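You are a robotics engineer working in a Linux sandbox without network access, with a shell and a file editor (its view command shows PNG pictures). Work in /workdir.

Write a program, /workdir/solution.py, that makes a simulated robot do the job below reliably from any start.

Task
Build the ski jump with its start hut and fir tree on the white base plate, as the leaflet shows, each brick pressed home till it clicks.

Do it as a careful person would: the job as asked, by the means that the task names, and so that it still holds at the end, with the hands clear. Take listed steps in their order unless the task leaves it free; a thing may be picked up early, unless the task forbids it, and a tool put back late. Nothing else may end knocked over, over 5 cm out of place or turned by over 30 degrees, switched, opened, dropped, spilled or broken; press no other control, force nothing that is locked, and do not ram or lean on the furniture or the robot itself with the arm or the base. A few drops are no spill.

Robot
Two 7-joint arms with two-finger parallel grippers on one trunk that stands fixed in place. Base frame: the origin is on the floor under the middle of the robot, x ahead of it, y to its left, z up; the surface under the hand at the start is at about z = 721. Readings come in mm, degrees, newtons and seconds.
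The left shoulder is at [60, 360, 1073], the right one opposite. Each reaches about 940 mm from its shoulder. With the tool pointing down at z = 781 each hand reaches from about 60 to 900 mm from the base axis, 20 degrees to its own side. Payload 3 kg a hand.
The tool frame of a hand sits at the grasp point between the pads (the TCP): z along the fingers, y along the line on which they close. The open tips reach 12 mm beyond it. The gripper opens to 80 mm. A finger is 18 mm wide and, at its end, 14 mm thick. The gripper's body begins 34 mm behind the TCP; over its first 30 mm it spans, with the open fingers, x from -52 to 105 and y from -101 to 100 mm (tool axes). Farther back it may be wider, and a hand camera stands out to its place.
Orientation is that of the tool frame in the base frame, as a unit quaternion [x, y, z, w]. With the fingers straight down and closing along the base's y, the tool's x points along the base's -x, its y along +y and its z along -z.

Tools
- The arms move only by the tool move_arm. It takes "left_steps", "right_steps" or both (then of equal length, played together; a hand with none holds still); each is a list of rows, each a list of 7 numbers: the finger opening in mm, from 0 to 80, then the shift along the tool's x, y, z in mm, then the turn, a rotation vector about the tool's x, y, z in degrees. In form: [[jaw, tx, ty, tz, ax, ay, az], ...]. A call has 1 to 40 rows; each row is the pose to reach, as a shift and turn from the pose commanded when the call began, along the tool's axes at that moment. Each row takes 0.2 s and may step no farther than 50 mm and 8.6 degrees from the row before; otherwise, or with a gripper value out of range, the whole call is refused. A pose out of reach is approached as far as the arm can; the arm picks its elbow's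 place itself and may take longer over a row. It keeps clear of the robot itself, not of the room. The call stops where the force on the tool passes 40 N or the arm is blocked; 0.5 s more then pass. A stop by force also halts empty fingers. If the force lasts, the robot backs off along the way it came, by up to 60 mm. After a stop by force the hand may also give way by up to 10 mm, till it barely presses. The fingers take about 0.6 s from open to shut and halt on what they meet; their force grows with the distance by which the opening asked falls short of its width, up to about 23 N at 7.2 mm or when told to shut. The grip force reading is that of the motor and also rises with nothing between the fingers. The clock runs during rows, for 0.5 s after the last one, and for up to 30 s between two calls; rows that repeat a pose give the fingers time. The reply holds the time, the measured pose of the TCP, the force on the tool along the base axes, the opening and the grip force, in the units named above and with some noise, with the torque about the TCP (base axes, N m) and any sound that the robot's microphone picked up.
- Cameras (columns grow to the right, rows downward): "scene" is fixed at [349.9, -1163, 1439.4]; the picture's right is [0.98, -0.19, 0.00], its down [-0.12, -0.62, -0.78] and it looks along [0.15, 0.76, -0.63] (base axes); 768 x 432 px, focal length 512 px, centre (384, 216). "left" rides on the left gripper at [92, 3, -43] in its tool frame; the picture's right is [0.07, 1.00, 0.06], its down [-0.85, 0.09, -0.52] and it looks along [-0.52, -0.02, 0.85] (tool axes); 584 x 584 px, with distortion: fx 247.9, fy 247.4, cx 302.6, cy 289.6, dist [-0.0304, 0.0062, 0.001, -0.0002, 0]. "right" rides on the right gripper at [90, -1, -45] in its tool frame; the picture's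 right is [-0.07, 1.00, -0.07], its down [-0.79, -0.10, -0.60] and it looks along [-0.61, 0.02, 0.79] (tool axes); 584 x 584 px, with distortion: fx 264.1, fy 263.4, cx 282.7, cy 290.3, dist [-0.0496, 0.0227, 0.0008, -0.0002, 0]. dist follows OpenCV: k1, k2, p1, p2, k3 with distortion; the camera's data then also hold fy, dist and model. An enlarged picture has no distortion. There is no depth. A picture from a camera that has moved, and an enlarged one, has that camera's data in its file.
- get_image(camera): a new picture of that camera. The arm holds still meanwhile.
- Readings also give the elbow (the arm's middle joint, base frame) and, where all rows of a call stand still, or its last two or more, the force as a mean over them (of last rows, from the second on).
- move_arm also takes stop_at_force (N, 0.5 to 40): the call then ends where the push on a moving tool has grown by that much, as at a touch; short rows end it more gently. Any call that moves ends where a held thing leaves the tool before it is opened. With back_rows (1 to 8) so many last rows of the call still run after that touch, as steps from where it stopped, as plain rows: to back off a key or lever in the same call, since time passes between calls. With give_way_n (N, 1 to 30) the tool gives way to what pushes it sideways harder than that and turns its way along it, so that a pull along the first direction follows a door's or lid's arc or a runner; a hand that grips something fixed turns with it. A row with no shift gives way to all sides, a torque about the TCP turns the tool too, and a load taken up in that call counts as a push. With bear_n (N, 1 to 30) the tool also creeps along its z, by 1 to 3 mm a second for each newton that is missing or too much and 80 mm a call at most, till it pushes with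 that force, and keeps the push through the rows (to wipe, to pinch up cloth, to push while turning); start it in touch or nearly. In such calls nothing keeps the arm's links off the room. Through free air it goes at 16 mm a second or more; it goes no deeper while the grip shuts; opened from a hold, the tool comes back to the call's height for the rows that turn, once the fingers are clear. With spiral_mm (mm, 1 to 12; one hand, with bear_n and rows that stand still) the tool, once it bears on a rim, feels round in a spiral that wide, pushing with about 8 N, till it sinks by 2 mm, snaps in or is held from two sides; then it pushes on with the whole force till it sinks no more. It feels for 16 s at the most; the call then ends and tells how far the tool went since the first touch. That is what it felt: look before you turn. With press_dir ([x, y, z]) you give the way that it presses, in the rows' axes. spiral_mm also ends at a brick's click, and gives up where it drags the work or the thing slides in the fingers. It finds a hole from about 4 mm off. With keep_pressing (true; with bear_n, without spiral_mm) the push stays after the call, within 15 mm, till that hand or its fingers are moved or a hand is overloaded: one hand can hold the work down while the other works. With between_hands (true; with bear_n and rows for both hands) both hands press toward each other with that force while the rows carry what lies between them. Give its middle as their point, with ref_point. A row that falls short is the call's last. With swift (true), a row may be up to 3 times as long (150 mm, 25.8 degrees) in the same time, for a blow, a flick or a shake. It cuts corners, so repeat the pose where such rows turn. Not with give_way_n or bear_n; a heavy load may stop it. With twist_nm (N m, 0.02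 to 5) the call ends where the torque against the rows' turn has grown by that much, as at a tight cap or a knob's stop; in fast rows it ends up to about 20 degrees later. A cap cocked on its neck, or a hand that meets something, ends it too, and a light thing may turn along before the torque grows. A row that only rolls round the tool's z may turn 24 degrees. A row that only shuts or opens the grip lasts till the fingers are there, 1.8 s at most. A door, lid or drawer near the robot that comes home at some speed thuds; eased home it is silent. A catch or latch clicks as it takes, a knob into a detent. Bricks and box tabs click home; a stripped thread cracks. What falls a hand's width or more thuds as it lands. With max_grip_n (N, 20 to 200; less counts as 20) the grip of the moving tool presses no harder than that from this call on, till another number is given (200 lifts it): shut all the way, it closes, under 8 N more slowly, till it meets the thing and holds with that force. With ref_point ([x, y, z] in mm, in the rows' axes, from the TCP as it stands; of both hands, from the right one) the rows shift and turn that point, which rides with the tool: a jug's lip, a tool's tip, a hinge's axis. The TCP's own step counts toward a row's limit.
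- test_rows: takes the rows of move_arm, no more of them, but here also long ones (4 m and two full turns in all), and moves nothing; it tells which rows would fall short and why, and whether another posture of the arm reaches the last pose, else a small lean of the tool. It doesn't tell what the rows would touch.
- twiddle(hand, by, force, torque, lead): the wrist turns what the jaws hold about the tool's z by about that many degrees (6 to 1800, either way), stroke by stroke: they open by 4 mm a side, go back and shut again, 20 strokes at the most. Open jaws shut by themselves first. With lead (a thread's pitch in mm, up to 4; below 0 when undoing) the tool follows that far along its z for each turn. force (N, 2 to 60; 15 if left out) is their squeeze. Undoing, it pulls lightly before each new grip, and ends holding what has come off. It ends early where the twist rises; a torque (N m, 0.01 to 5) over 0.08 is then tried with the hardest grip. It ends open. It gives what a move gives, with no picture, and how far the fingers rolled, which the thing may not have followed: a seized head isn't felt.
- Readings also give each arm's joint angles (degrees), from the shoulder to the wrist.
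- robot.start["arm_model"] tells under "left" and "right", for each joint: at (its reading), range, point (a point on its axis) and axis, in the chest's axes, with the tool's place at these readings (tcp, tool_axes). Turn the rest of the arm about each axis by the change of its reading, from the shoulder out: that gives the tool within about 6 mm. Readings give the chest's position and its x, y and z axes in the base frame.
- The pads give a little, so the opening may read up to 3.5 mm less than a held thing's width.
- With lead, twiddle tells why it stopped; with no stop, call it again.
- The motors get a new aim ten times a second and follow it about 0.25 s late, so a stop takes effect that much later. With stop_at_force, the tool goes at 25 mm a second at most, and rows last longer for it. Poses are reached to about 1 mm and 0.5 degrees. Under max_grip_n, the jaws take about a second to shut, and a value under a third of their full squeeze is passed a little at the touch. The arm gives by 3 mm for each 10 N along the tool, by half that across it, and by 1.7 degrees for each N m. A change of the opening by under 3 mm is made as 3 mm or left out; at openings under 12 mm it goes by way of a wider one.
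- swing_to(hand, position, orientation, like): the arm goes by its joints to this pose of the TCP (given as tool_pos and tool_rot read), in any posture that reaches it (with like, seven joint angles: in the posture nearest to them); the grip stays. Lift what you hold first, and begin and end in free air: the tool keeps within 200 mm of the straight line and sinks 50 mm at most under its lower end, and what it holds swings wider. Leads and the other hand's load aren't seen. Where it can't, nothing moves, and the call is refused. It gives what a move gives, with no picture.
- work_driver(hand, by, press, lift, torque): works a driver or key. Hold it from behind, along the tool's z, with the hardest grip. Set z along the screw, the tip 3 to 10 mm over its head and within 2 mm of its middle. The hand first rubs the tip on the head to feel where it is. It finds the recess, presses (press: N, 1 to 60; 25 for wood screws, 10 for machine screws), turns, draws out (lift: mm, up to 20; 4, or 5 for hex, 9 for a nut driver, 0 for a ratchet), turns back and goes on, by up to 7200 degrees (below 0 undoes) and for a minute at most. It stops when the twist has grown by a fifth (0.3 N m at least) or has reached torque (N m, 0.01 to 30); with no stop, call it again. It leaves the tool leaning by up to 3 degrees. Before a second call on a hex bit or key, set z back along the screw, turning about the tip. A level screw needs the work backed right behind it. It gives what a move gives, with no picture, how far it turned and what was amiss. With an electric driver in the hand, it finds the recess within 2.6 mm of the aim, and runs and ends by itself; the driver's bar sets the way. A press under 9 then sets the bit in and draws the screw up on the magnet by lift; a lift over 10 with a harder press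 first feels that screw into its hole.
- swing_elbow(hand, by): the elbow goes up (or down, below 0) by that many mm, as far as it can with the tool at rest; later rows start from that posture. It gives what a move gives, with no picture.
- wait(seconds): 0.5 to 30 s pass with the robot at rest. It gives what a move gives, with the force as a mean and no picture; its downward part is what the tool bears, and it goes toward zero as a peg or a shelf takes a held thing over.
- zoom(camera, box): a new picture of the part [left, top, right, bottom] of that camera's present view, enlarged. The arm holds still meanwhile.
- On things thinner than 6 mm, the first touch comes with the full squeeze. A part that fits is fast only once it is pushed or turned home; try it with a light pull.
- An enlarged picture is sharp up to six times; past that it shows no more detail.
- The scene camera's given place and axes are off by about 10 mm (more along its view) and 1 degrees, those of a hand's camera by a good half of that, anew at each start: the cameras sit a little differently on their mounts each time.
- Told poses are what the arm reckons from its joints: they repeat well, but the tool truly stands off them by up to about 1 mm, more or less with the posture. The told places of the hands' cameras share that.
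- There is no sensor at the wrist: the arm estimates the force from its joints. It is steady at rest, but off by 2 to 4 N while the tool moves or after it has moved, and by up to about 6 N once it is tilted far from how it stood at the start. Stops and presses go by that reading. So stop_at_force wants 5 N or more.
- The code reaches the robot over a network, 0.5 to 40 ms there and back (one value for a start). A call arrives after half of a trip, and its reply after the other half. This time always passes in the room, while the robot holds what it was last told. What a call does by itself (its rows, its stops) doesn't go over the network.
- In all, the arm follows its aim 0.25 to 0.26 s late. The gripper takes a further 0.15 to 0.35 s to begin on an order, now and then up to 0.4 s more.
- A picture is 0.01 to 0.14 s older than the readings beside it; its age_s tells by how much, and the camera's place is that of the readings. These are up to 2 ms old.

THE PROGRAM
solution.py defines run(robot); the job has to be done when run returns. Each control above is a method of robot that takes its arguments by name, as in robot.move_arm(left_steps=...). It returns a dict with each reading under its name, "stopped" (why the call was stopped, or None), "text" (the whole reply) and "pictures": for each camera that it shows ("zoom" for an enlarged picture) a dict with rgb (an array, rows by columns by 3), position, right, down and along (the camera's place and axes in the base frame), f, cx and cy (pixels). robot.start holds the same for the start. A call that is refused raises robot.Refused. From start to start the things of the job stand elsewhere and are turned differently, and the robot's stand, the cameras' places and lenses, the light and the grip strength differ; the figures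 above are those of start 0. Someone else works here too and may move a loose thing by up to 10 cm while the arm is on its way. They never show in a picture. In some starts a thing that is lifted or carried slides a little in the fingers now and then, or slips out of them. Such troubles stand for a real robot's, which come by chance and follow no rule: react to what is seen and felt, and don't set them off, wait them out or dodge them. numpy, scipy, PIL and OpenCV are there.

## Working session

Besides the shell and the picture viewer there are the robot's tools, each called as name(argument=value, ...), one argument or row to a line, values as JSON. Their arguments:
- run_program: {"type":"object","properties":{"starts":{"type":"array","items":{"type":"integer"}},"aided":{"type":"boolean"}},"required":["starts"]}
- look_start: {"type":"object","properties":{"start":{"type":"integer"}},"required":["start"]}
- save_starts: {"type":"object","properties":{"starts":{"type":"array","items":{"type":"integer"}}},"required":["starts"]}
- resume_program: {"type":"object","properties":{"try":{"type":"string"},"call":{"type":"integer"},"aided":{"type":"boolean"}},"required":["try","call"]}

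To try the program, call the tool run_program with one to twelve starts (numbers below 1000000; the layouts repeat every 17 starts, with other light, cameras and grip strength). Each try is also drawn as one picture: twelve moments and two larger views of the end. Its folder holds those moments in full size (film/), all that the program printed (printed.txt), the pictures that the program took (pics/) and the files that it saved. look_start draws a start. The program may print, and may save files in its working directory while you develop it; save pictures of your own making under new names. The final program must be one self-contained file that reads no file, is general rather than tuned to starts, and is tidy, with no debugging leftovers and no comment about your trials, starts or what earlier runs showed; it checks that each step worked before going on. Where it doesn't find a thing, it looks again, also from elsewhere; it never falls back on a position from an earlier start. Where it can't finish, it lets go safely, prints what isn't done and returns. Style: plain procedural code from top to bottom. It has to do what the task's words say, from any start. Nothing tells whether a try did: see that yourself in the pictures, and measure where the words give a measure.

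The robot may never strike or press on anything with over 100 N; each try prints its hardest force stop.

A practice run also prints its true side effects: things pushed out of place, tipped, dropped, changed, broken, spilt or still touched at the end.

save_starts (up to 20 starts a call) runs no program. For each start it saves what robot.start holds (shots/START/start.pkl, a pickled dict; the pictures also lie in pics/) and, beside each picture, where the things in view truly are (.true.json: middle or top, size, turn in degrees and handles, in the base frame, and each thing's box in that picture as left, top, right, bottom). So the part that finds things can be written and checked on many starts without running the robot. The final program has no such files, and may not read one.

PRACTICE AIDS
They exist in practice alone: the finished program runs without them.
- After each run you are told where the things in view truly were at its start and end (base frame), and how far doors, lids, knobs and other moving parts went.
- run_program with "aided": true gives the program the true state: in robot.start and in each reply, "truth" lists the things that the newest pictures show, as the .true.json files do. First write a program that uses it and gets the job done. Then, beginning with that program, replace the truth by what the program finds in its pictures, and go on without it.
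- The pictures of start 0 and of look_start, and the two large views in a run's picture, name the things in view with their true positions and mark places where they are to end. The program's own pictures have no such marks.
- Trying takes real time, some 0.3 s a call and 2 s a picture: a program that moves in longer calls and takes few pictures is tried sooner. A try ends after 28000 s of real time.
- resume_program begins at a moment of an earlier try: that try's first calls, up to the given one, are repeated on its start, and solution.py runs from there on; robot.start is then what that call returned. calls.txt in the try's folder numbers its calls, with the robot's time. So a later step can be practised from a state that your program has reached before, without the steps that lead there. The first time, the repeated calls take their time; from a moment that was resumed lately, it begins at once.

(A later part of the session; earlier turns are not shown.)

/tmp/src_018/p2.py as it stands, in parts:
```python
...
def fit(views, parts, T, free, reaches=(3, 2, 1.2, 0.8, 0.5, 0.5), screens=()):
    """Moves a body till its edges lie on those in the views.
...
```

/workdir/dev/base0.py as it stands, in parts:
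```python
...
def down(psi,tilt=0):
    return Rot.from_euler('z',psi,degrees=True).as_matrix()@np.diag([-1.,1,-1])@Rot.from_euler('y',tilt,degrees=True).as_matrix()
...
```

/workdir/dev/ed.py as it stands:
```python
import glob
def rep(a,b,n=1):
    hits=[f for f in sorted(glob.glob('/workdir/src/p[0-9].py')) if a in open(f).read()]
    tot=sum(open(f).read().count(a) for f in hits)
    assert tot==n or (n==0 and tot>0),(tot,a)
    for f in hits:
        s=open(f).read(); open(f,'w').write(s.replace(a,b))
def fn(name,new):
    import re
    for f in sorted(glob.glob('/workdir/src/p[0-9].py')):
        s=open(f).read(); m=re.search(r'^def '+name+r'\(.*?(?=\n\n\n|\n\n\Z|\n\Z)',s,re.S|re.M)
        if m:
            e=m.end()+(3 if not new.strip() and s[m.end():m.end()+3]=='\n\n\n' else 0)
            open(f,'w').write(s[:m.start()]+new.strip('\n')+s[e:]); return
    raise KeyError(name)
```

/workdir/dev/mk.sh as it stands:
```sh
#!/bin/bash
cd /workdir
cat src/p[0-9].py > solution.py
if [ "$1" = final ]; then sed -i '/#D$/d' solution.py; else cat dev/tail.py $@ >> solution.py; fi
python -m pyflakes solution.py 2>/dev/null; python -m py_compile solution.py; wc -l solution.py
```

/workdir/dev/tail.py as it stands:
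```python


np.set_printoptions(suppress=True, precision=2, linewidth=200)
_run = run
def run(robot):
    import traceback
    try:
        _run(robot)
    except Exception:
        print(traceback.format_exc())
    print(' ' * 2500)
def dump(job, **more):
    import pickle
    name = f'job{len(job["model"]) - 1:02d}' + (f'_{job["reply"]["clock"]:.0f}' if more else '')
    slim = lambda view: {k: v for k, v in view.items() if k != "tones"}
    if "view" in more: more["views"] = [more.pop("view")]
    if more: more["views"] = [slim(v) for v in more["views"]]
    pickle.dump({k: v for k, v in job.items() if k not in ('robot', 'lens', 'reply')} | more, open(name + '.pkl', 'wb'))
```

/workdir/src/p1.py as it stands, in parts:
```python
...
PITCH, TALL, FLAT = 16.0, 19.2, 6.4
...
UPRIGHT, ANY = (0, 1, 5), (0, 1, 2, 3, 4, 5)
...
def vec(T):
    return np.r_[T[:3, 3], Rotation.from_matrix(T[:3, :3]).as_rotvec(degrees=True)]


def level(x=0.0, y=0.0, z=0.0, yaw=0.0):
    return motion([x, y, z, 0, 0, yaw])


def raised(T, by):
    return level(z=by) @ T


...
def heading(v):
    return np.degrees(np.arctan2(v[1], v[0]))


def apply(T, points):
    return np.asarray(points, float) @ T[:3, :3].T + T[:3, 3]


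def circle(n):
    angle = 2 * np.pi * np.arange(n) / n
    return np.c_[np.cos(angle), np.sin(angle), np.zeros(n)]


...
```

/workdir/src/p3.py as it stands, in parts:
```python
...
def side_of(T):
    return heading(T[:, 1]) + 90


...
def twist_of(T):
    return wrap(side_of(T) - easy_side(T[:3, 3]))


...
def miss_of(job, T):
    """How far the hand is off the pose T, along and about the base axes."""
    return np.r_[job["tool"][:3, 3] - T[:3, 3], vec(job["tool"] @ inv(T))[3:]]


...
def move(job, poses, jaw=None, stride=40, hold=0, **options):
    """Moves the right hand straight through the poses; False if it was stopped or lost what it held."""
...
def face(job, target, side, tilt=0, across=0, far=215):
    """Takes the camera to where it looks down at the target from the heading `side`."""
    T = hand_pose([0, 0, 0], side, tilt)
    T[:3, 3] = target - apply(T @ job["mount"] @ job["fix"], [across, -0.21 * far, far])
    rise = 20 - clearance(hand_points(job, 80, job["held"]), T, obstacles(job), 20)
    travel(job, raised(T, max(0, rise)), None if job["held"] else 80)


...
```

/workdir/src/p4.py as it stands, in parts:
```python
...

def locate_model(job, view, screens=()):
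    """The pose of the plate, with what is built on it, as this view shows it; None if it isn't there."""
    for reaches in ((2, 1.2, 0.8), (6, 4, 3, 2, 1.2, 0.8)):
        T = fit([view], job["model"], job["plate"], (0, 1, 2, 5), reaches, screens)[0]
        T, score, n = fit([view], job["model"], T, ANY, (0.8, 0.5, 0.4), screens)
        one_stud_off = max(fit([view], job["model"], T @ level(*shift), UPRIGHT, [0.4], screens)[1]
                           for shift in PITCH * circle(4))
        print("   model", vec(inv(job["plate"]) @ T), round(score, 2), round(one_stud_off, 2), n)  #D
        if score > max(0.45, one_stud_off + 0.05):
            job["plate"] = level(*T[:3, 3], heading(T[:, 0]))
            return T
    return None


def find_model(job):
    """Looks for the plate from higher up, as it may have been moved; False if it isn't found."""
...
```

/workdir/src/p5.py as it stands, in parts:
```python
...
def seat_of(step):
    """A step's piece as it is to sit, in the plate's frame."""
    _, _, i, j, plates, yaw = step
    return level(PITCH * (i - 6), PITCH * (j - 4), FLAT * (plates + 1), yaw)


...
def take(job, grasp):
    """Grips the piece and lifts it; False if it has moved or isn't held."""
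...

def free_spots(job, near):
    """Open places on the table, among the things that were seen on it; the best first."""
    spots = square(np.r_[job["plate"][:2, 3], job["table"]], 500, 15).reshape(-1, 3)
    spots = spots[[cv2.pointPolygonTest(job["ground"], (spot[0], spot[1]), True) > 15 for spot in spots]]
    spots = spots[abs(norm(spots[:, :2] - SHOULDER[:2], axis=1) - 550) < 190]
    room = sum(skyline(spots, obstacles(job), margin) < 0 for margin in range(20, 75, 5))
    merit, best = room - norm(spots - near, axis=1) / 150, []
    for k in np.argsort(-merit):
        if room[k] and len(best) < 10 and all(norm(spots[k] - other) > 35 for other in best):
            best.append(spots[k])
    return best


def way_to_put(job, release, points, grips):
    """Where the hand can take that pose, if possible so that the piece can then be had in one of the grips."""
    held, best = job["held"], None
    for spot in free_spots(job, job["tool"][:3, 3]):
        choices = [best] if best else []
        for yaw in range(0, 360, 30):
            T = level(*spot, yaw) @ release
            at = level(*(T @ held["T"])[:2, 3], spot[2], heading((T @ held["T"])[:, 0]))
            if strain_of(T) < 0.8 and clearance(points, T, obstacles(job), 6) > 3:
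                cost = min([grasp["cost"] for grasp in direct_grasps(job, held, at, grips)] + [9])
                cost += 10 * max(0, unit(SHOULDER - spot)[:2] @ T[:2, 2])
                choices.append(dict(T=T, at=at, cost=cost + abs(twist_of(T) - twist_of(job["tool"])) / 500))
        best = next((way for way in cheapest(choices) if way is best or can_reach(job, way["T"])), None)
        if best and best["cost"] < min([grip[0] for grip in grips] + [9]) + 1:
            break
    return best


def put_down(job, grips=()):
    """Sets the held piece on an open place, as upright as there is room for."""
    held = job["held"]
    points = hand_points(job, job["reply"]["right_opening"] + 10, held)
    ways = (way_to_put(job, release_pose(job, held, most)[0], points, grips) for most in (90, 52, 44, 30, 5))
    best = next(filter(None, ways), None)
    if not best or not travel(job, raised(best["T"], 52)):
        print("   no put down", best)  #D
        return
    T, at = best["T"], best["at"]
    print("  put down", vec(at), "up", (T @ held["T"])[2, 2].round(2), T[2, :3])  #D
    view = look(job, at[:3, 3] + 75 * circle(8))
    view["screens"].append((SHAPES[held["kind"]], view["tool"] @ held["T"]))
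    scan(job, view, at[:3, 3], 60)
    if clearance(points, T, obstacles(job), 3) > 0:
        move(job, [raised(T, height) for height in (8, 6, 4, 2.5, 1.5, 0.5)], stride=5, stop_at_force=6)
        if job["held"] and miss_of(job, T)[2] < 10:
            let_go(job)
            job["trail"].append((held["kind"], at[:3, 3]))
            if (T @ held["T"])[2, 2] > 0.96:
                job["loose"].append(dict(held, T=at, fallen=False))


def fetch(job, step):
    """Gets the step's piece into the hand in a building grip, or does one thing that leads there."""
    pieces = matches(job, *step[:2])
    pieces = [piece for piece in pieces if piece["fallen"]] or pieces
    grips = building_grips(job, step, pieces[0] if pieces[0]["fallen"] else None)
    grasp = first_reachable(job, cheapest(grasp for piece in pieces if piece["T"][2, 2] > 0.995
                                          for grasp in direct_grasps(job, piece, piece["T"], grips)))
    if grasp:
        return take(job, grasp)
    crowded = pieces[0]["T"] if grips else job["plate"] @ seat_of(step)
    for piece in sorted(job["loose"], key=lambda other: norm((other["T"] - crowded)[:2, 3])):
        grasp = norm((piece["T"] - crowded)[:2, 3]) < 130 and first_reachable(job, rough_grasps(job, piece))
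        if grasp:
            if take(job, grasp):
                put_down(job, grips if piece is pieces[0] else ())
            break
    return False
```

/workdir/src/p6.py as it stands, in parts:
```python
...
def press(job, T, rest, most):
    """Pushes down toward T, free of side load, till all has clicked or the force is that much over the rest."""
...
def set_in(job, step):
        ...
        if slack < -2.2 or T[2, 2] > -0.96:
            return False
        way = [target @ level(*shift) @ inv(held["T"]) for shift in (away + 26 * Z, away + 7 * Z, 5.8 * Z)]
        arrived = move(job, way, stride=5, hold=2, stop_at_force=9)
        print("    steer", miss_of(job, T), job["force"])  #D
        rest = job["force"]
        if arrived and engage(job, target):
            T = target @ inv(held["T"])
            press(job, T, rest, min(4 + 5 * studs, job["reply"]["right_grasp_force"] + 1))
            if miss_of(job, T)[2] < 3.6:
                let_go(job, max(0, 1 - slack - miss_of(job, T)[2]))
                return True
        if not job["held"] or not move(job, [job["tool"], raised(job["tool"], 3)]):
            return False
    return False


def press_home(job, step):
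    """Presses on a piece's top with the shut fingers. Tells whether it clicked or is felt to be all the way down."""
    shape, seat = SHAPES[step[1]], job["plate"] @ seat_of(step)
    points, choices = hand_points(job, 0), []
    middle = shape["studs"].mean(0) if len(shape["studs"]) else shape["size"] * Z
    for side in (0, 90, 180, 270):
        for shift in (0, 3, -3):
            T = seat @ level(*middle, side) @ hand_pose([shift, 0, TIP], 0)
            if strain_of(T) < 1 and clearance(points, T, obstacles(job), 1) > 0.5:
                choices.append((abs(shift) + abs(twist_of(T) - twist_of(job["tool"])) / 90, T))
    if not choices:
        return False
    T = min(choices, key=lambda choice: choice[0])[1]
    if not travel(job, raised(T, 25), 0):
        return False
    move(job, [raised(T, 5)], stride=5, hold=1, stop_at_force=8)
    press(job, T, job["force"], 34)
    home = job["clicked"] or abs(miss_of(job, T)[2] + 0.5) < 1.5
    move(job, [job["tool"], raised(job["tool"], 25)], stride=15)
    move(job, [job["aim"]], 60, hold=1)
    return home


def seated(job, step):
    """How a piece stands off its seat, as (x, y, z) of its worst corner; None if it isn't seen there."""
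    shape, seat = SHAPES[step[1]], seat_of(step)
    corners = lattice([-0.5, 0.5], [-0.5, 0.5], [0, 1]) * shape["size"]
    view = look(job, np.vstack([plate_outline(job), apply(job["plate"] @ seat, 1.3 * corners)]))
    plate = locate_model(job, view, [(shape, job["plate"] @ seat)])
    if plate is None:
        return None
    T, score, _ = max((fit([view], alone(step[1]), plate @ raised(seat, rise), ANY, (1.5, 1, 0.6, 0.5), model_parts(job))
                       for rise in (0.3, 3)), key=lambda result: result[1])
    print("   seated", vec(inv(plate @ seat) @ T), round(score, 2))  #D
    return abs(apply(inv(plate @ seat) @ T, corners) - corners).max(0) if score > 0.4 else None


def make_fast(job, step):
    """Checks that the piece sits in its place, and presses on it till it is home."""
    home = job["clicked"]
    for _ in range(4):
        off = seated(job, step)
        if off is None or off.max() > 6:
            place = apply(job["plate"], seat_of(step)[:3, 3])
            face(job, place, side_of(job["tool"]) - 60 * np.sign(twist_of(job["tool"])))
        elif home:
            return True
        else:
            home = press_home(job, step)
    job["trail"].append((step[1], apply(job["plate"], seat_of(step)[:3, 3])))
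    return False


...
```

```bash
cd /workdir && cat > /tmp/e.py <<'E'
exec(open('/workdir/dev/ed.py').read())
fn('locate_model','''
def locate_model(job, view, screens=()):
    """The pose of the plate, with what is built on it, as this view shows it; None if it isn't there."""
    guesses = [fit([view], job["model"], job["plate"], (0, 1, 2, 5), reaches, screens)[0]
               for reaches in ((2, 1.2, 0.8), (6, 4, 3, 2, 1.2, 0.8))]
    T, score, _ = max((fit([view], job["model"], guess, ANY, (0.8, 0.5, 0.4), screens) for guess in guesses),
                      key=lambda result: result[1])
    one_stud_off = max(fit([view], job["model"], T @ level(*shift), UPRIGHT, [0.4], screens)[1]
                       for shift in PITCH * circle(4))
    print("   model", vec(inv(job["plate"]) @ T), round(score, 2), round(one_stud_off, 2), _)  #D
    if score <= max(0.46, one_stud_off):
        return None
    job["plate"] = level(*T[:3, 3], heading(T[:, 0]))
    return T
''')
rep('''Tells whether it clicked or is felt to be all the way down."""''','''Tells whether it is felt to be all the way down."""''')
rep('''    home = job["clicked"] or abs(miss_of(job, T)[2] + 0.5) < 1.5
    move(job, [job["tool"], raised(job["tool"], 25)], stride=15)
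''','''    home = -2 < miss_of(job, T)[2] < (0.8 if job["due"] else 2)
    move(job, [raised(job["aim"], miss_of(job, job["aim"])[2] + 25)], stride=10)
''')
fn('make_fast','''
def make_fast(job, step):
    """Checks that the piece sits in its place, and presses on it till it is home."""
    place, pressed = apply(job["plate"], seat_of(step)[:3, 3]), False
    for _ in range(5):
        off = seated(job, step)
        if off is None or off > 6:
            face(job, place, side_of(job["tool"]) - 60 * np.sign(twist_of(job["tool"])))
        elif pressed or (off < 2.5 and not job["due"]):
            return True
        else:
            pressed = press_home(job, step)
    job["trail"].append((step[1], place))
    return False
''')
rep('''"""How a piece stands off its seat, as (x, y, z) of its worst corner; None if it isn't seen there."""''','''"""How far the worst corner of a piece stands off its seat; None if it isn't seen there."""''')
rep('corners) - corners).max(0) if','corners) - corners).max() if')
E
python /tmp/e.py; for d in runs/019* runs/021* runs/022*; do echo -n "${d#runs/} "; dev/lg ${d#runs/} | awk '/STEP/{k++} /^ shut/{g=$3} /heard click/{if(k==1||k==3||k==4||k==9)printf "%s ",f} /^ press/{gsub(/\]/,"");f=$NF} END{print " grip",g}'; done; dev/lg 022_start7 | awk '/STEP.*tile/,/STEP.*3.5/' | grep 'press\|dab\|heard\|seated\|unload' | cut -c1-100
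```

```text
019_start0 23 19.9 17.3  grip 1.8
019_start2 22.2 16.8 15.7  grip 44.0
019_start4 21.4 16.4 18.8 15.2  grip 20.0
019_start5 22.2 18.5 14.4  grip 26.0
021_start0 19 15.7 15.8  grip 23.0
021_start2 20.9 20 15.5  grip 43.7
021_start5 19.2 18.7 19.5 13.1  grip 25.9
021_start6 22.9  grip 26.2
022_start10 21.2 20.1 25 14.1  grip 38.4
022_start11 23.6 19 15.6 20.2  grip 38.1
022_start12 22.1 19.4 19 15  grip 38.8
022_start13 20.4 16.9 17.8 15.1  grip 41.1
022_start14 24.6 19.6 15.4 13  grip 41.7
022_start7 23.2 17.5 15.2 11.6  grip 27.3
 dab [0.57 0.23 4.33 0.04 0.01 0.04] [-2.6 0 6.6] aim [0.01 0.08]
 dab [-0.03 0.43 2.93 -0.02 -0.08 0.04] [-0.7 1.6 3.9] aim [-0.27 -0.03]
 press -1.0 [0.08 0.54 2.13 0.12 -0.02 0.03] [-0.4 -1 6.5]
 press -2.8 [0.08 0.54 2.13 0.12 -0.02 0.03] [-2.2 -1.2 9.9]
 press -4.5 [0.08 0.54 2.13 0.12 -0.02 0.03] [-3.4 0.6 14.1]
 unload [1 0.2 0.2]
 seated [0 0.26 2.18 1.57 -0.18 0.01] 0.94
 press 3.2 [-0.12 0.45 3.6 -0.16 -0.03 0.07] [-0.9 -0.9 3.4]
 press 1.4 [-0.12 0.45 3.6 -0.16 -0.03 0.07] [-1.9 -1.1 5.7]
 heard click
 press -0.4 [-0.32 0.55 1.4 -0.16 -0.03 0.07] [-1.4 -1.2 6.9]
 seated [-0.01 0.13 -0.09 0.99 -0.12 0.03] 0.98
```

```bash
cd /workdir && cat > dev/x_head.py <<'E'
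import numpy as np
def st(r,tag): print(tag,r['clock'],r['right_tool_pos'],r['right_wrist_force'],r['right_torque'],r['right_opening'],r['right_grasp_force'],r.get('heard'),(r['stopped'] or '')[:70])
E
cat dev/x_head.py - > solution.py <<'E'
def run(robot):
    st(robot.start,'start')
    for k in range(3): st(robot.wait(seconds=0.5),'wait')
    for k in range(5):
        r=robot.move_arm(right_steps=[[0,0,0,0.4,0,0,0]]); st(r,'down')
        if r.get('heard') or r['stopped']: print(r['text'][:900]); break
    for k in range(3): st(robot.wait(seconds=0.5),'wait')
    robot.zoom(camera='right',box=[130,230,430,530])
    for k in range(3): st(robot.move_arm(right_steps=[[0,0,0,-1,0,0,0]]),'up')
E
```

```text
(no output)
```

resume_program(
  try="022_start13",
  call=450,
)

```text
start 13: the program ran to its end; ended at 584 s after 14 calls; force stops 1, the hardest at 40 N; side effects: jump is still touched; picture: runs/023_start13/film.png
truly, at the start (base frame, mm): white base plate middle [609.0, -373.0, 720.0], turned 117.0 degrees; grey two-by-four brick middle [522.0, -64.0, 726.0], turned -51.0 degrees; grey two-by-two brick middle [446.0, -162.0, 726.0], turned 118.0 degrees; blue two-by-three sloped brick middle [325.0, -111.0, 726.0], turned -87.0 degrees; red two-by-four brick middle [447.0, -256.0, 726.0], turned -72.0 degrees; blue two-by-three sloped brick middle [553.0, -605.0, 726.0], turned 97.0 degrees; grey two-by-two brick middle [482.0, -346.0, 726.0], turned 138.0 degrees; blue two-by-three sloped brick middle [544.0, -210.0, 726.0], turned 110.0 degrees; blue one-by-two building tile middle [391.0, -371.0, 718.0], turned -90.0 degrees; orange two-by-two sloped brick middle [770.0, -532.0, 726.0], turned 113.0 degrees; yellow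 three-by-four building plate middle [718.0, -577.0, 720.0], turned -53.0 degrees; red one-by-two window frame middle [553.0, -533.0, 736.0], turned -86.0 degrees; red one-by-two window frame middle [402.0, -261.0, 736.0], turned 113.0 degrees; black two-by-four building plate middle [282.0, -178.0, 720.0], turned -63.0 degrees; brown two-by-two brick middle [854.0, -735.0, 726.0], turned -75.0 degrees; red two-by-two sloped brick middle [661.0, -627.0, 726.0], turned 124.0 degrees
truly, at the end (base frame, mm): white base plate middle [615.0, -379.0, 722.0], turned 116.0 degrees; grey two-by-four brick middle [558.0, -336.0, 733.0], turned 116.0 degrees; grey two-by-two brick middle [550.0, -321.0, 771.0], turned -64.0 degrees; blue two-by-three sloped brick middle [597.0, -415.0, 735.0], turned -64.0 degrees; red two-by-four brick middle [558.0, -336.0, 752.0], turned -64.0 degrees; blue two-by-three sloped brick middle [583.0, -386.0, 753.0], turned -64.0 degrees; grey two-by-two brick middle [579.0, -379.0, 734.0], turned 26.0 degrees; blue two-by-three sloped brick middle [568.0, -357.0, 772.0], turned -64.0 degrees; blue one-by-two building tile middle [611.0, -444.0, 727.0], turned 26.0 degrees; orange two-by-two sloped brick middle [622.0, -465.0, 736.0], turned 116.0 degrees; yellow three-by-four building plate middle [554.0, -328.0, 784.0], turned 26.0 degrees; red one-by-two window frame middle [571.0, -310.0, 807.0], turned -64.0 degrees; red one-by-two window frame middle [528.0, -332.0, 806.0], turned 116.0 degrees; black two-by-four building plate middle [550.0, -321.0, 829.0], turned -154.0 degrees; brown two-by-two brick middle [665.0, -408.0, 735.0], turned -64.0 degrees; red two-by-two sloped brick middle [564.0, -314.0, 842.0], turned 26.0 degrees
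start 573.4 [665.2, -407.7, 755.1] [-0.7, -0.9, 11.8] [0.25, 0.15, -0.09] 62.8 41.0 None 
wait 574.4 [665.2, -407.7, 755.1] [-0.6, -1.0, 11.6] [0.25, 0.16, -0.04] 62.8 41.0 None 
wait 575.4 [665.2, -407.7, 755.1] [-0.6, -1.0, 11.6] [0.26, 0.14, -0.08] 62.8 41.3 None 
wait 576.4 [665.2, -407.7, 755.1] [-0.6, -0.9, 11.6] [0.23, 0.15, -0.07] 62.8 40.9 None 
down 577.1 [665.2, -407.7, 754.9] [-1.1, -0.8, 13.0] [0.23, 0.17, -0.08] 62.8 41.6 None 
down 577.9 [665.2, -407.7, 754.9] [-1.0, -0.8, 12.8] [0.23, 0.16, -0.08] 62.8 40.7 None 
down 578.5 [665.2, -407.7, 754.8] [-1.3, -0.8, 13.2] [0.23, 0.17, -0.08] 62.8 40.8 None 
down 579.3 [664.7, -408.3, 753.1] [1.6, -1.5, 6.8] [0.15, 0.31, -0.01] 62.8 41.3 click 
clock: 579.3
left_tool_pos: [399.7, 359.8, 1073.1]
left_tool_rot: [-0.001, 1.0, 0.0, 0.0]
left_wrist_force: [0.0, 1.0, 0.2]
left_torque: [-0.21, -0.06, -0.1]
left_opening: 80.0
left_grasp_force: 0.0
left_joint angles: [20.1, -40.0, -18.3, 153.5, -12.8, 65.7, 11.3]
left_elbow: [-66.1, 433.1, 1365.0]
right_tool_pos: [664.7, -408.3, 753.1]
right_tool_rot: [0.85, -0.527, 0.002, 0.0]
right_wrist_force: [1.6, -1.5, 6.8]
right_torque: [0.15, 0.31, -0.01]
right_opening: 62.8
right_grasp_force: 41.3
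right_joint angles: [-41.6, 49.7, 37.0, 109.0, -48.3, 37.9, -90.7]
right_elbow: [305.1, -510.8, 1227.0]
right joints allow a turn about the tool's z of: [270.0, -130.0]
chest position: [-0.3, 0.2, 1073.0]
chest axes: [[1.0, 0.0, 0.0003], [0.0, 1.0, -0.0001], [-0.0003, 0.0001, 1.0]]
heard: click
wait 580.0 [664.4, -409.0, 752.0] [-0.2, -2.3, 2.6] [0.15, 0.13, -0.07] 62.8 40.9 None stopped (right hand): the force on the tool passed its limit at 40 N (
wait 581.0 [664.7, -409.0, 751.8] [0.3, -2.2, 1.3] [0.12, 0.2, -0.05] 62.8 40.8 None 
wait 582.0 [664.8, -409.0, 751.8] [0.3, -2.2, 1.6] [0.17, 0.21, -0.03] 62.8 40.5 None 
up 582.7 [665.0, -408.8, 753.1] [0.5, -2.2, -1.0] [0.17, 0.05, -0.07] 62.8 41.1 None 
up 583.4 [665.0, -408.7, 753.8] [0.4, -2.0, -1.4] [0.2, 0.03, -0.06] 62.8 40.9 None 
up 584.1 [665.3, -409.1, 754.6] [0.3, -1.5, -1.9] [0.07, -0.04, -0.01] 62.8 41.5 None
```

```bash
cd /workdir && cat dev/x_head.py - > solution.py <<'E'
def run(robot):
    m=lambda jaw,z,n=1: robot.move_arm(right_steps=[[jaw,0,0,z,0,0,0]]*n)
    st(m(0,-3.5),'unload'); st(m(72,0,2),'open'); st(m(72,-25,2),'up'); st(m(0,0,2),'shut'); st(m(0,11,3),'near')
    for k in range(10):
        r=m(0,1.8); st(r,'down')
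        if r.get('heard') or r['stopped']: break
    for k in range(2): st(robot.wait(seconds=0.5),'wait')
    for k in range(3): st(m(0,1.8),'more')
    st(m(0,-30),'up')
E
```

```text
(no output)
```

resume_program(
  try="022_start13",
  call=450,
)

```text
start 13: the program ran to its end; ended at 587 s after 16 calls; force stops 0; side effects: none; picture: runs/024_start13/film.png
truly, at the start (base frame, mm): white base plate middle [609.0, -373.0, 720.0], turned 117.0 degrees; grey two-by-four brick middle [522.0, -64.0, 726.0], turned -51.0 degrees; grey two-by-two brick middle [446.0, -162.0, 726.0], turned 118.0 degrees; blue two-by-three sloped brick middle [325.0, -111.0, 726.0], turned -87.0 degrees; red two-by-four brick middle [447.0, -256.0, 726.0], turned -72.0 degrees; blue two-by-three sloped brick middle [553.0, -605.0, 726.0], turned 97.0 degrees; grey two-by-two brick middle [482.0, -346.0, 726.0], turned 138.0 degrees; blue two-by-three sloped brick middle [544.0, -210.0, 726.0], turned 110.0 degrees; blue one-by-two building tile middle [391.0, -371.0, 718.0], turned -90.0 degrees; orange two-by-two sloped brick middle [770.0, -532.0, 726.0], turned 113.0 degrees; yellow three-by-four building plate middle [718.0, -577.0, 720.0], turned -53.0 degrees; red one-by-two window frame middle [553.0, -533.0, 736.0], turned -86.0 degrees; red one-by-two window frame middle [402.0, -261.0, 736.0], turned 113.0 degrees; black two-by-four building plate middle [282.0, -178.0, 720.0], turned -63.0 degrees; brown two-by-two brick middle [854.0, -735.0, 726.0], turned -75.0 degrees; red two-by-two sloped brick middle [661.0, -627.0, 726.0], turned 124.0 degrees
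truly, at the end (base frame, mm): white base plate middle [614.0, -379.0, 720.0], turned 116.0 degrees; grey two-by-four brick middle [557.0, -335.0, 733.0], turned 116.0 degrees; blue two-by-three sloped brick middle [596.0, -414.0, 733.0], turned -64.0 degrees; red two-by-four brick middle [557.0, -335.0, 752.0], turned -64.0 degrees; blue two-by-three sloped brick middle [582.0, -386.0, 752.0], turned -64.0 degrees; grey two-by-two brick middle [578.0, -378.0, 733.0], turned 26.0 degrees; blue two-by-three sloped brick middle [568.0, -357.0, 771.0], turned -64.0 degrees; blue one-by-two building tile middle [610.0, -443.0, 724.0], turned 26.0 degrees; orange two-by-two sloped brick middle [621.0, -464.0, 733.0], turned 116.0 degrees; yellow three-by-four building plate middle [554.0, -328.0, 784.0], turned 26.0 degrees; red one-by-two window frame middle [529.0, -332.0, 806.0], turned 116.0 degrees; black two-by-four building plate middle [550.0, -321.0, 829.0], turned -154.0 degrees; brown two-by-two brick middle [664.0, -407.0, 733.0], turned -64.0 degrees; red two-by-two sloped brick middle [564.0, -314.0, 842.0], turned 26.0 degrees; red two-by-two sloped brick middle [536.0, -328.0, 841.0], turned -153.0 degrees; green four-by-four building plate middle [664.0, -407.0, 745.0], turned 26.0 degrees
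unload 574.1 [664.5, -408.4, 755.3] [1.4, -1.0, 5.3] [0.21, 0.15, 0.02] 62.8 40.8 None 
open 575.2 [664.4, -408.5, 754.3] [0.9, -2.4, 2.3] [0.27, 0.27, 0.05] 72.5 0.1 None 
up 576.1 [663.9, -408.7, 779.0] [1.1, 0.4, -0.1] [-0.11, 0.19, 0.01] 72.5 0.1 None 
shut 577.6 [663.9, -408.7, 778.9] [1.0, 0.5, -0.1] [-0.11, 0.18, 0.01] 0.0 28.2 None 
near 578.8 [664.1, -408.6, 768.2] [-0.1, -1.1, 1.7] [0.16, 0.12, 0.09] 0.0 28.4 None 
down 579.5 [664.1, -408.7, 766.6] [0.3, -1.4, 2.5] [0.11, 0.12, 0.04] 0.0 28.0 None 
down 580.2 [664.1, -408.6, 764.6] [0.8, -1.7, 2.9] [0.08, 0.15, 0.06] 0.0 28.4 None 
down 580.9 [664.2, -408.7, 763.7] [0.5, -2.0, 4.6] [0.17, 0.1, 0.02] 0.0 28.0 None 
down 581.6 [664.2, -408.6, 763.7] [-1.5, -2.3, 9.6] [0.18, 0.15, 0.02] 0.0 28.6 None 
down 582.3 [664.3, -408.6, 763.0] [0.7, -1.6, 6.4] [0.19, 0.24, 0.01] 0.0 28.5 click 
wait 583.3 [664.4, -408.6, 763.0] [-1.1, -2.3, 12.1] [0.21, 0.33, 0.0] 0.0 28.4 None 
wait 584.3 [664.4, -408.6, 763.0] [-1.0, -2.2, 12.1] [0.21, 0.33, -0.01] 0.0 27.5 None 
more 585.0 [664.4, -408.6, 763.0] [-2.5, -2.3, 14.1] [0.23, 0.35, 0.02] 0.0 28.7 None 
more 585.7 [664.6, -408.6, 762.9] [-4.0, -2.4, 18.5] [0.23, 0.39, 0.02] 0.0 27.9 None 
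more 586.4 [664.8, -408.6, 762.9] [-5.2, -2.6, 22.9] [0.24, 0.43, 0.02] 0.0 28.2 None 
up 587.2 [663.7, -408.0, 783.8] [0.2, 0.9, -0.1] [-0.12, 0.05, 0.03] 0.0 28.9 None
```

```bash
cd /workdir && cat > /tmp/e.py <<'E'
exec(open('/workdir/dev/ed.py').read())
rep('''            press(job, T, rest, min(4 + 5 * studs, job["reply"]["right_grasp_force"] + 1))
''','''            # A wide piece is only started here, and pressed home in its middle afterwards.
            press(job, T, rest, min(4 + 5 * studs, job["reply"]["right_grasp_force"] + 1) if held["width"] < 60 else 7)
''')
rep('''def free_spots(job, near):
    """Open places on the table, among the things that were seen on it; the best first."""''','''def free_spots(job, shunned):
    """Open places on the table, among the things that were seen on it; the best first."""''')
rep('''    merit, best = room - norm(spots - near, axis=1) / 150, []
''','''    merit, best = room - norm(spots - job["tool"][:3, 3], axis=1) / 150, []
    merit -= sum(20 * (norm((spots - place)[:, :2], axis=1) < 190) for place in shunned)
''')
rep('def way_to_put(job, release, points, grips):','def way_to_put(job, spots, release, points, grips):')
rep('''    for spot in free_spots(job, job["tool"][:3, 3]):''','''    for spot in spots:''')
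rep('def put_down(job, grips=()):','def put_down(job, grips=(), shunned=()):')
rep('''    ways = (way_to_put(job, release_pose''','''    spots = free_spots(job, shunned)
    ways = (way_to_put(job, spots, release_pose''')
rep('''[:2, 3]) < 130 and first_reachable''','''[:2, 3]) < 160 and first_reachable''')
rep('''            if take(job, grasp):
                put_down(job, grips if piece is pieces[0] else ())
''','''            if take(job, grasp):
                wanted = piece is pieces[0] and grips
                put_down(job, grips if wanted else (), () if wanted else [crowded[:3, 3]])
''')
E
python /tmp/e.py; dev/mk.sh
```

```text
1448 solution.py
```

run_program(
  starts=[21,17,15,16,20,12],
)

```text
start 21: the program ran to its end; ended at 699 s after 501 calls; force stops 0; side effects: none; picture: runs/025_start21/film.png
truly, at the start (base frame, mm): white base plate middle [667.0, -317.0, 727.0], turned 133.0 degrees; grey two-by-four brick middle [774.0, -736.0, 733.0], turned 126.0 degrees; grey two-by-two brick middle [512.0, -231.0, 733.0], turned 133.0 degrees; blue two-by-three sloped brick middle [681.0, -670.0, 733.0], turned -22.0 degrees; red two-by-four brick middle [638.0, -599.0, 733.0], turned 138.0 degrees; blue two-by-three sloped brick middle [556.0, -526.0, 733.0], turned 110.0 degrees; grey two-by-two brick middle [742.0, -618.0, 733.0], turned 149.0 degrees; blue two-by-three sloped brick middle [474.0, -6.0, 733.0], turned 117.0 degrees; blue one-by-two building tile middle [456.0, -208.0, 725.0], turned -86.0 degrees; orange two-by-two sloped brick middle [366.0, -42.0, 733.0], turned 130.0 degrees; yellow three-by-four building plate middle [300.0, -151.0, 727.0], turned -45.0 degrees; red one-by-two window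 frame middle [662.0, -564.0, 743.0], turned -47.0 degrees; red one-by-two window frame middle [455.0, -158.0, 743.0], turned 113.0 degrees; black two-by-four building plate middle [784.0, -449.0, 727.0], turned -75.0 degrees; brown two-by-two brick middle [503.0, -114.0, 733.0], turned -30.0 degrees; red two-by-two sloped brick middle [446.0, -324.0, 733.0], turned 123.0 degrees
truly, at the end (base frame, mm): white base plate middle [545.0, -253.0, 727.0], turned 120.0 degrees; grey two-by-four brick middle [485.0, -214.0, 740.0], turned -60.0 degrees; grey two-by-two brick middle [509.0, -255.0, 740.0], turned -60.0 degrees; blue two-by-three sloped brick middle [497.0, -234.0, 778.0], turned -60.0 degrees; red two-by-four brick middle [485.0, -214.0, 759.0], turned 120.0 degrees; blue two-by-three sloped brick middle [529.0, -290.0, 740.0], turned -60.0 degrees; grey two-by-two brick middle [477.0, -200.0, 778.0], turned 30.0 degrees; blue two-by-three sloped brick middle [513.0, -262.0, 759.0], turned -60.0 degrees; blue one-by-two building tile middle [545.0, -317.0, 731.0], turned -150.0 degrees; orange two-by-two sloped brick middle [366.0, -42.0, 733.0], turned 130.0 degrees; yellow three-by-four building plate middle [300.0, -151.0, 727.0], turned -45.0 degrees; red one-by-two window frame middle [662.0, -564.0, 743.0], turned -47.0 degrees; red one-by-two window frame middle [455.0, -158.0, 743.0], turned 113.0 degrees; black two-by-four building plate middle [784.0, -449.0, 727.0], turned -75.0 degrees; brown two-by-two brick middle [503.0, -114.0, 733.0], turned -30.0 degrees; red two-by-two sloped brick middle [446.0, -324.0, 733.0], turned 123.0 degrees

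start 17: the program ran to its end; ended at 712 s after 507 calls; force stops 0; side effects: none; picture: runs/025_start17/film.png
truly, at the start (base frame, mm): white base plate middle [567.0, -448.0, 727.0], turned 130.0 degrees; grey two-by-four brick middle [541.0, -629.0, 733.0], turned 136.0 degrees; grey two-by-two brick middle [401.0, -418.0, 733.0], turned 82.0 degrees; blue two-by-three sloped brick middle [388.0, -249.0, 733.0], turned -58.0 degrees; red two-by-four brick middle [648.0, -668.0, 733.0], turned -125.0 degrees; blue two-by-three sloped brick middle [702.0, -613.0, 733.0], turned 59.0 degrees; grey two-by-two brick middle [586.0, -704.0, 733.0], turned 142.0 degrees; blue two-by-three sloped brick middle [782.0, -771.0, 733.0], turned -55.0 degrees; blue one-by-two building tile middle [349.0, -337.0, 724.0], turned -86.0 degrees; orange two-by-two sloped brick middle [519.0, -551.0, 733.0], turned 93.0 degrees; yellow three-by-four building plate middle [796.0, -636.0, 727.0], turned 25.0 degrees; red one-by-two window frame middle [641.0, -577.0, 743.0], turned -51.0 degrees; red one-by-two window frame middle [435.0, -138.0, 743.0], turned 139.0 degrees; black two-by-four building plate middle [282.0, -148.0, 727.0], turned -54.0 degrees; brown two-by-two brick middle [484.0, -265.0, 733.0], turned -61.0 degrees; red two-by-two sloped brick middle [527.0, -307.0, 733.0], turned 92.0 degrees
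truly, at the end (base frame, mm): white base plate middle [551.0, -446.0, 727.0], turned 130.0 degrees; grey two-by-four brick middle [485.0, -417.0, 739.0], turned -50.0 degrees; grey two-by-two brick middle [516.0, -454.0, 739.0], turned -50.0 degrees; blue two-by-three sloped brick middle [542.0, -485.0, 739.0], turned -50.0 degrees; red two-by-four brick middle [485.0, -417.0, 759.0], turned 130.0 degrees; blue two-by-three sloped brick middle [521.0, -460.0, 759.0], turned -50.0 degrees; grey two-by-two brick middle [475.0, -405.0, 778.0], turned 40.0 degrees; blue two-by-three sloped brick middle [501.0, -436.0, 778.0], turned -50.0 degrees; blue one-by-two building tile middle [563.0, -509.0, 731.0], turned 40.0 degrees; orange two-by-two sloped brick middle [578.0, -528.0, 739.0], turned 130.0 degrees; yellow three-by-four building plate middle [480.0, -411.0, 791.0], turned -140.0 degrees; red one-by-two window frame middle [494.0, -390.0, 813.0], turned -50.0 degrees; red one-by-two window frame middle [457.0, -420.0, 813.0], turned 130.0 degrees; black two-by-four building plate middle [475.0, -405.0, 836.0], turned 40.0 degrees; brown two-by-two brick middle [606.0, -462.0, 739.0], turned -50.0 degrees; red two-by-two sloped brick middle [463.0, -415.0, 849.0], turned -140.0 degrees

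start 15: the program ran to its end; ended at 654 s after 520 calls; force stops 1, the hardest at 40 N; side effects: none; picture: runs/025_start15/film.png
truly, at the start (base frame, mm): white base plate middle [666.0, -414.0, 715.0], turned 123.0 degrees; grey two-by-four brick middle [411.0, -223.0, 722.0], turned 107.0 degrees; grey two-by-two brick middle [605.0, -228.0, 722.0], turned 139.0 degrees; blue two-by-three sloped brick middle [663.0, -655.0, 722.0], turned -122.0 degrees; red two-by-four brick middle [487.0, -109.0, 722.0], turned 121.0 degrees; blue two-by-three sloped brick middle [536.0, -170.0, 722.0], turned -45.0 degrees; grey two-by-two brick middle [505.0, -369.0, 722.0], turned 159.0 degrees; blue two-by-three sloped brick middle [619.0, -700.0, 722.0], turned -56.0 degrees; blue one-by-two building tile middle [491.0, -284.0, 713.0], turned -60.0 degrees; orange two-by-two sloped brick middle [687.0, -761.0, 722.0], turned 144.0 degrees; yellow three-by-four building plate middle [583.0, -523.0, 715.0], turned -58.0 degrees; red one-by-two window frame middle [775.0, -575.0, 731.0], turned -39.0 degrees; red one-by-two window frame middle [403.0, -294.0, 731.0], turned 130.0 degrees; black two-by-four building plate middle [318.0, -200.0, 715.0], turned -63.0 degrees; brown two-by-two brick middle [762.0, -784.0, 722.0], turned -62.0 degrees; red two-by-two sloped brick middle [358.0, -103.0, 722.0], turned 98.0 degrees
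truly, at the end (base frame, mm): white base plate middle [644.0, -412.0, 715.0], turned 125.0 degrees; grey two-by-four brick middle [581.0, -378.0, 728.0], turned -55.0 degrees; grey two-by-two brick middle [571.0, -365.0, 767.0], turned -55.0 degrees; blue two-by-three sloped brick middle [631.0, -450.0, 728.0], turned -55.0 degrees; red two-by-four brick middle [581.0, -378.0, 747.0], turned -55.0 degrees; blue two-by-three sloped brick middle [594.0, -398.0, 767.0], turned -55.0 degrees; grey two-by-two brick middle [608.0, -417.0, 728.0], turned 35.0 degrees; blue two-by-three sloped brick middle [613.0, -424.0, 747.0], turned -55.0 degrees; blue one-by-two building tile middle [650.0, -476.0, 720.0], turned 35.0 degrees; orange two-by-two sloped brick middle [663.0, -496.0, 728.0], turned 125.0 degrees; yellow three-by-four building plate middle [576.0, -371.0, 779.0], turned -145.0 degrees; red one-by-two window frame middle [591.0, -351.0, 802.0], turned -55.0 degrees; red one-by-two window frame middle [552.0, -379.0, 802.0], turned 125.0 degrees; black two-by-four building plate middle [572.0, -365.0, 824.0], turned -145.0 degrees; red two-by-two sloped brick middle [585.0, -356.0, 837.0], turned 35.0 degrees; red two-by-two sloped brick middle [559.0, -374.0, 837.0], turned -145.0 degrees

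start 16: the program ran to its end; ended at 599 s after 457 calls; force stops 1, the hardest at 40 N; side effects: none; picture: runs/025_start16/film.png
truly, at the start (base frame, mm): white base plate middle [615.0, -345.0, 735.0], turned 130.0 degrees; grey two-by-four brick middle [366.0, -122.0, 741.0], turned 113.0 degrees; grey two-by-two brick middle [482.0, -354.0, 741.0], turned 138.0 degrees; blue two-by-three sloped brick middle [559.0, -196.0, 741.0], turned -47.0 degrees; red two-by-four brick middle [728.0, -771.0, 741.0], turned -65.0 degrees; blue two-by-three sloped brick middle [517.0, -517.0, 741.0], turned 95.0 degrees; grey two-by-two brick middle [702.0, -671.0, 741.0], turned 120.0 degrees; blue two-by-three sloped brick middle [585.0, -658.0, 741.0], turned -63.0 degrees; blue one-by-two building tile middle [301.0, -213.0, 732.0], turned -23.0 degrees; orange two-by-two sloped brick middle [755.0, -704.0, 741.0], turned 132.0 degrees; yellow three-by-four building plate middle [750.0, -571.0, 735.0], turned -60.0 degrees; red one-by-two window frame middle [624.0, -554.0, 751.0], turned -51.0 degrees; red one-by-two window frame middle [442.0, -133.0, 751.0], turned 116.0 degrees; black two-by-four building plate middle [278.0, -129.0, 735.0], turned -35.0 degrees; brown two-by-two brick middle [397.0, -199.0, 741.0], turned -46.0 degrees; red two-by-two sloped brick middle [368.0, -279.0, 741.0], turned 86.0 degrees
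truly, at the end (base frame, mm): white base plate middle [596.0, -342.0, 735.0], turned 130.0 degrees; grey two-by-four brick middle [531.0, -313.0, 747.0], turned -50.0 degrees; grey two-by-two brick middle [520.0, -301.0, 786.0], turned 40.0 degrees; blue two-by-three sloped brick middle [546.0, -332.0, 786.0], turned -50.0 degrees; red two-by-four brick middle [531.0, -313.0, 767.0], turned 130.0 degrees; blue two-by-three sloped brick middle [566.0, -356.0, 767.0], turned -50.0 degrees; grey two-by-two brick middle [561.0, -350.0, 747.0], turned -50.0 degrees; blue two-by-three sloped brick middle [587.0, -381.0, 747.0], turned -50.0 degrees; blue one-by-two building tile middle [608.0, -406.0, 739.0], turned 40.0 degrees; orange two-by-two sloped brick middle [623.0, -424.0, 748.0], turned 130.0 degrees; yellow three-by-four building plate middle [525.0, -307.0, 799.0], turned -140.0 degrees; red one-by-two window frame middle [539.0, -286.0, 821.0], turned -50.0 degrees; red one-by-two window frame middle [502.0, -316.0, 821.0], turned 130.0 degrees; black two-by-four building plate middle [520.0, -301.0, 843.0], turned -140.0 degrees; brown two-by-two brick middle [651.0, -358.0, 747.0], turned -50.0 degrees; red two-by-two sloped brick middle [532.0, -291.0, 856.0], turned 40.0 degrees

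start 20: the program ran to its end; ended at 692 s after 523 calls; force stops 0; side effects: none; picture: runs/025_start20/film.png
truly, at the start (base frame, mm): white base plate middle [656.0, -310.0, 723.0], turned 138.0 degrees; grey two-by-four brick middle [448.0, 43.0, 730.0], turned 149.0 degrees; grey two-by-two brick middle [666.0, -492.0, 730.0], turned 178.0 degrees; blue two-by-three sloped brick middle [773.0, -396.0, 730.0], turned -134.0 degrees; red two-by-four brick middle [362.0, -36.0, 730.0], turned -44.0 degrees; blue two-by-three sloped brick middle [457.0, -112.0, 730.0], turned 143.0 degrees; grey two-by-two brick middle [898.0, -533.0, 730.0], turned 168.0 degrees; blue two-by-three sloped brick middle [714.0, -549.0, 730.0], turned -38.0 degrees; blue one-by-two building tile middle [367.0, -102.0, 721.0], turned -61.0 degrees; orange two-by-two sloped brick middle [404.0, -192.0, 730.0], turned 120.0 degrees; yellow three-by-four building plate middle [840.0, -341.0, 723.0], turned -41.0 degrees; red one-by-two window frame middle [723.0, -456.0, 739.0], turned -65.0 degrees; red one-by-two window frame middle [463.0, -24.0, 739.0], turned 113.0 degrees; black two-by-four building plate middle [302.0, -75.0, 723.0], turned -64.0 degrees; brown two-by-two brick middle [550.0, -192.0, 730.0], turned -72.0 degrees; red two-by-two sloped brick middle [570.0, -134.0, 730.0], turned 145.0 degrees
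truly, at the end (base frame, mm): white base plate middle [640.0, -312.0, 723.0], turned 138.0 degrees; grey two-by-four brick middle [571.0, -293.0, 736.0], turned -42.0 degrees; grey two-by-two brick middle [606.0, -325.0, 736.0], turned 48.0 degrees; blue two-by-three sloped brick middle [636.0, -352.0, 736.0], turned -42.0 degrees; red two-by-four brick middle [571.0, -293.0, 755.0], turned 138.0 degrees; blue two-by-three sloped brick middle [612.0, -330.0, 755.0], turned -42.0 degrees; blue two-by-three sloped brick middle [589.0, -309.0, 775.0], turned -42.0 degrees; blue one-by-two building tile middle [660.0, -373.0, 728.0], turned -132.0 degrees; orange two-by-two sloped brick middle [678.0, -389.0, 736.0], turned 138.0 degrees; yellow three-by-four building plate middle [565.0, -288.0, 787.0], turned -132.0 degrees; red one-by-two window frame middle [543.0, -300.0, 810.0], turned -42.0 degrees; red one-by-two window frame middle [575.0, -264.0, 810.0], turned -42.0 degrees; black two-by-four building plate middle [559.0, -282.0, 832.0], turned -132.0 degrees; brown two-by-two brick middle [697.0, -320.0, 736.0], turned 138.0 degrees; red two-by-two sloped brick middle [570.0, -270.0, 845.0], turned 48.0 degrees; red two-by-two sloped brick middle [548.0, -294.0, 845.0], turned -132.0 degrees

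start 12: the program ran to its end; ended at 1948 s after 908 calls; force stops 0; side effects: jump is still touched; picture: runs/025_start12/film.png
truly, at the start (base frame, mm): white base plate middle [655.0, -306.0, 720.0], turned 157.0 degrees; grey two-by-four brick middle [518.0, -33.0, 727.0], turned 138.0 degrees; grey two-by-two brick middle [529.0, -158.0, 727.0], turned 158.0 degrees; blue two-by-three sloped brick middle [419.0, -206.0, 727.0], turned -19.0 degrees; red two-by-four brick middle [721.0, -527.0, 727.0], turned 132.0 degrees; blue two-by-three sloped brick middle [804.0, -627.0, 727.0], turned -53.0 degrees; grey two-by-two brick middle [607.0, -85.0, 727.0], turned 141.0 degrees; blue two-by-three sloped brick middle [887.0, -544.0, 727.0], turned 110.0 degrees; blue one-by-two building tile middle [388.0, -88.0, 718.0], turned -24.0 degrees; orange two-by-two sloped brick middle [662.0, -461.0, 727.0], turned 115.0 degrees; yellow three-by-four building plate middle [903.0, -449.0, 720.0], turned -56.0 degrees; red one-by-two window frame middle [739.0, -426.0, 736.0], turned -96.0 degrees; red one-by-two window frame middle [454.0, -28.0, 736.0], turned 136.0 degrees; black two-by-four building plate middle [332.0, -55.0, 720.0], turned -70.0 degrees; brown two-by-two brick middle [433.0, -147.0, 727.0], turned -71.0 degrees; red two-by-two sloped brick middle [503.0, -207.0, 727.0], turned 105.0 degrees
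truly, at the end (base frame, mm): white base plate middle [616.0, -307.0, 720.0], turned 148.0 degrees; grey two-by-four brick middle [545.0, -300.0, 733.0], turned -32.0 degrees; grey two-by-two brick middle [586.0, -326.0, 733.0], turned 58.0 degrees; blue two-by-three sloped brick middle [619.0, -347.0, 733.0], turned -32.0 degrees; red two-by-four brick middle [545.0, -300.0, 753.0], turned 148.0 degrees; blue two-by-three sloped brick middle [592.0, -330.0, 753.0], turned -32.0 degrees; grey two-by-two brick middle [532.0, -291.0, 772.0], turned 58.0 degrees; blue two-by-three sloped brick middle [565.0, -313.0, 772.0], turned -33.0 degrees; blue one-by-two building tile middle [646.0, -364.0, 725.0], turned 58.0 degrees; orange two-by-two sloped brick middle [667.0, -377.0, 733.0], turned 148.0 degrees; yellow three-by-four building plate middle [538.0, -296.0, 785.0], turned -122.0 degrees; red one-by-two window frame middle [714.0, -134.0, 723.0], turned 141.0 degrees; red one-by-two window frame middle [544.0, -271.0, 807.0], turned 147.0 degrees; black two-by-four building plate middle [332.0, -55.0, 720.0], turned -70.0 degrees; brown two-by-two brick middle [433.0, -147.0, 727.0], turned -71.0 degrees; red two-by-two sloped brick middle [503.0, -207.0, 727.0], turned 105.0 degrees
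```

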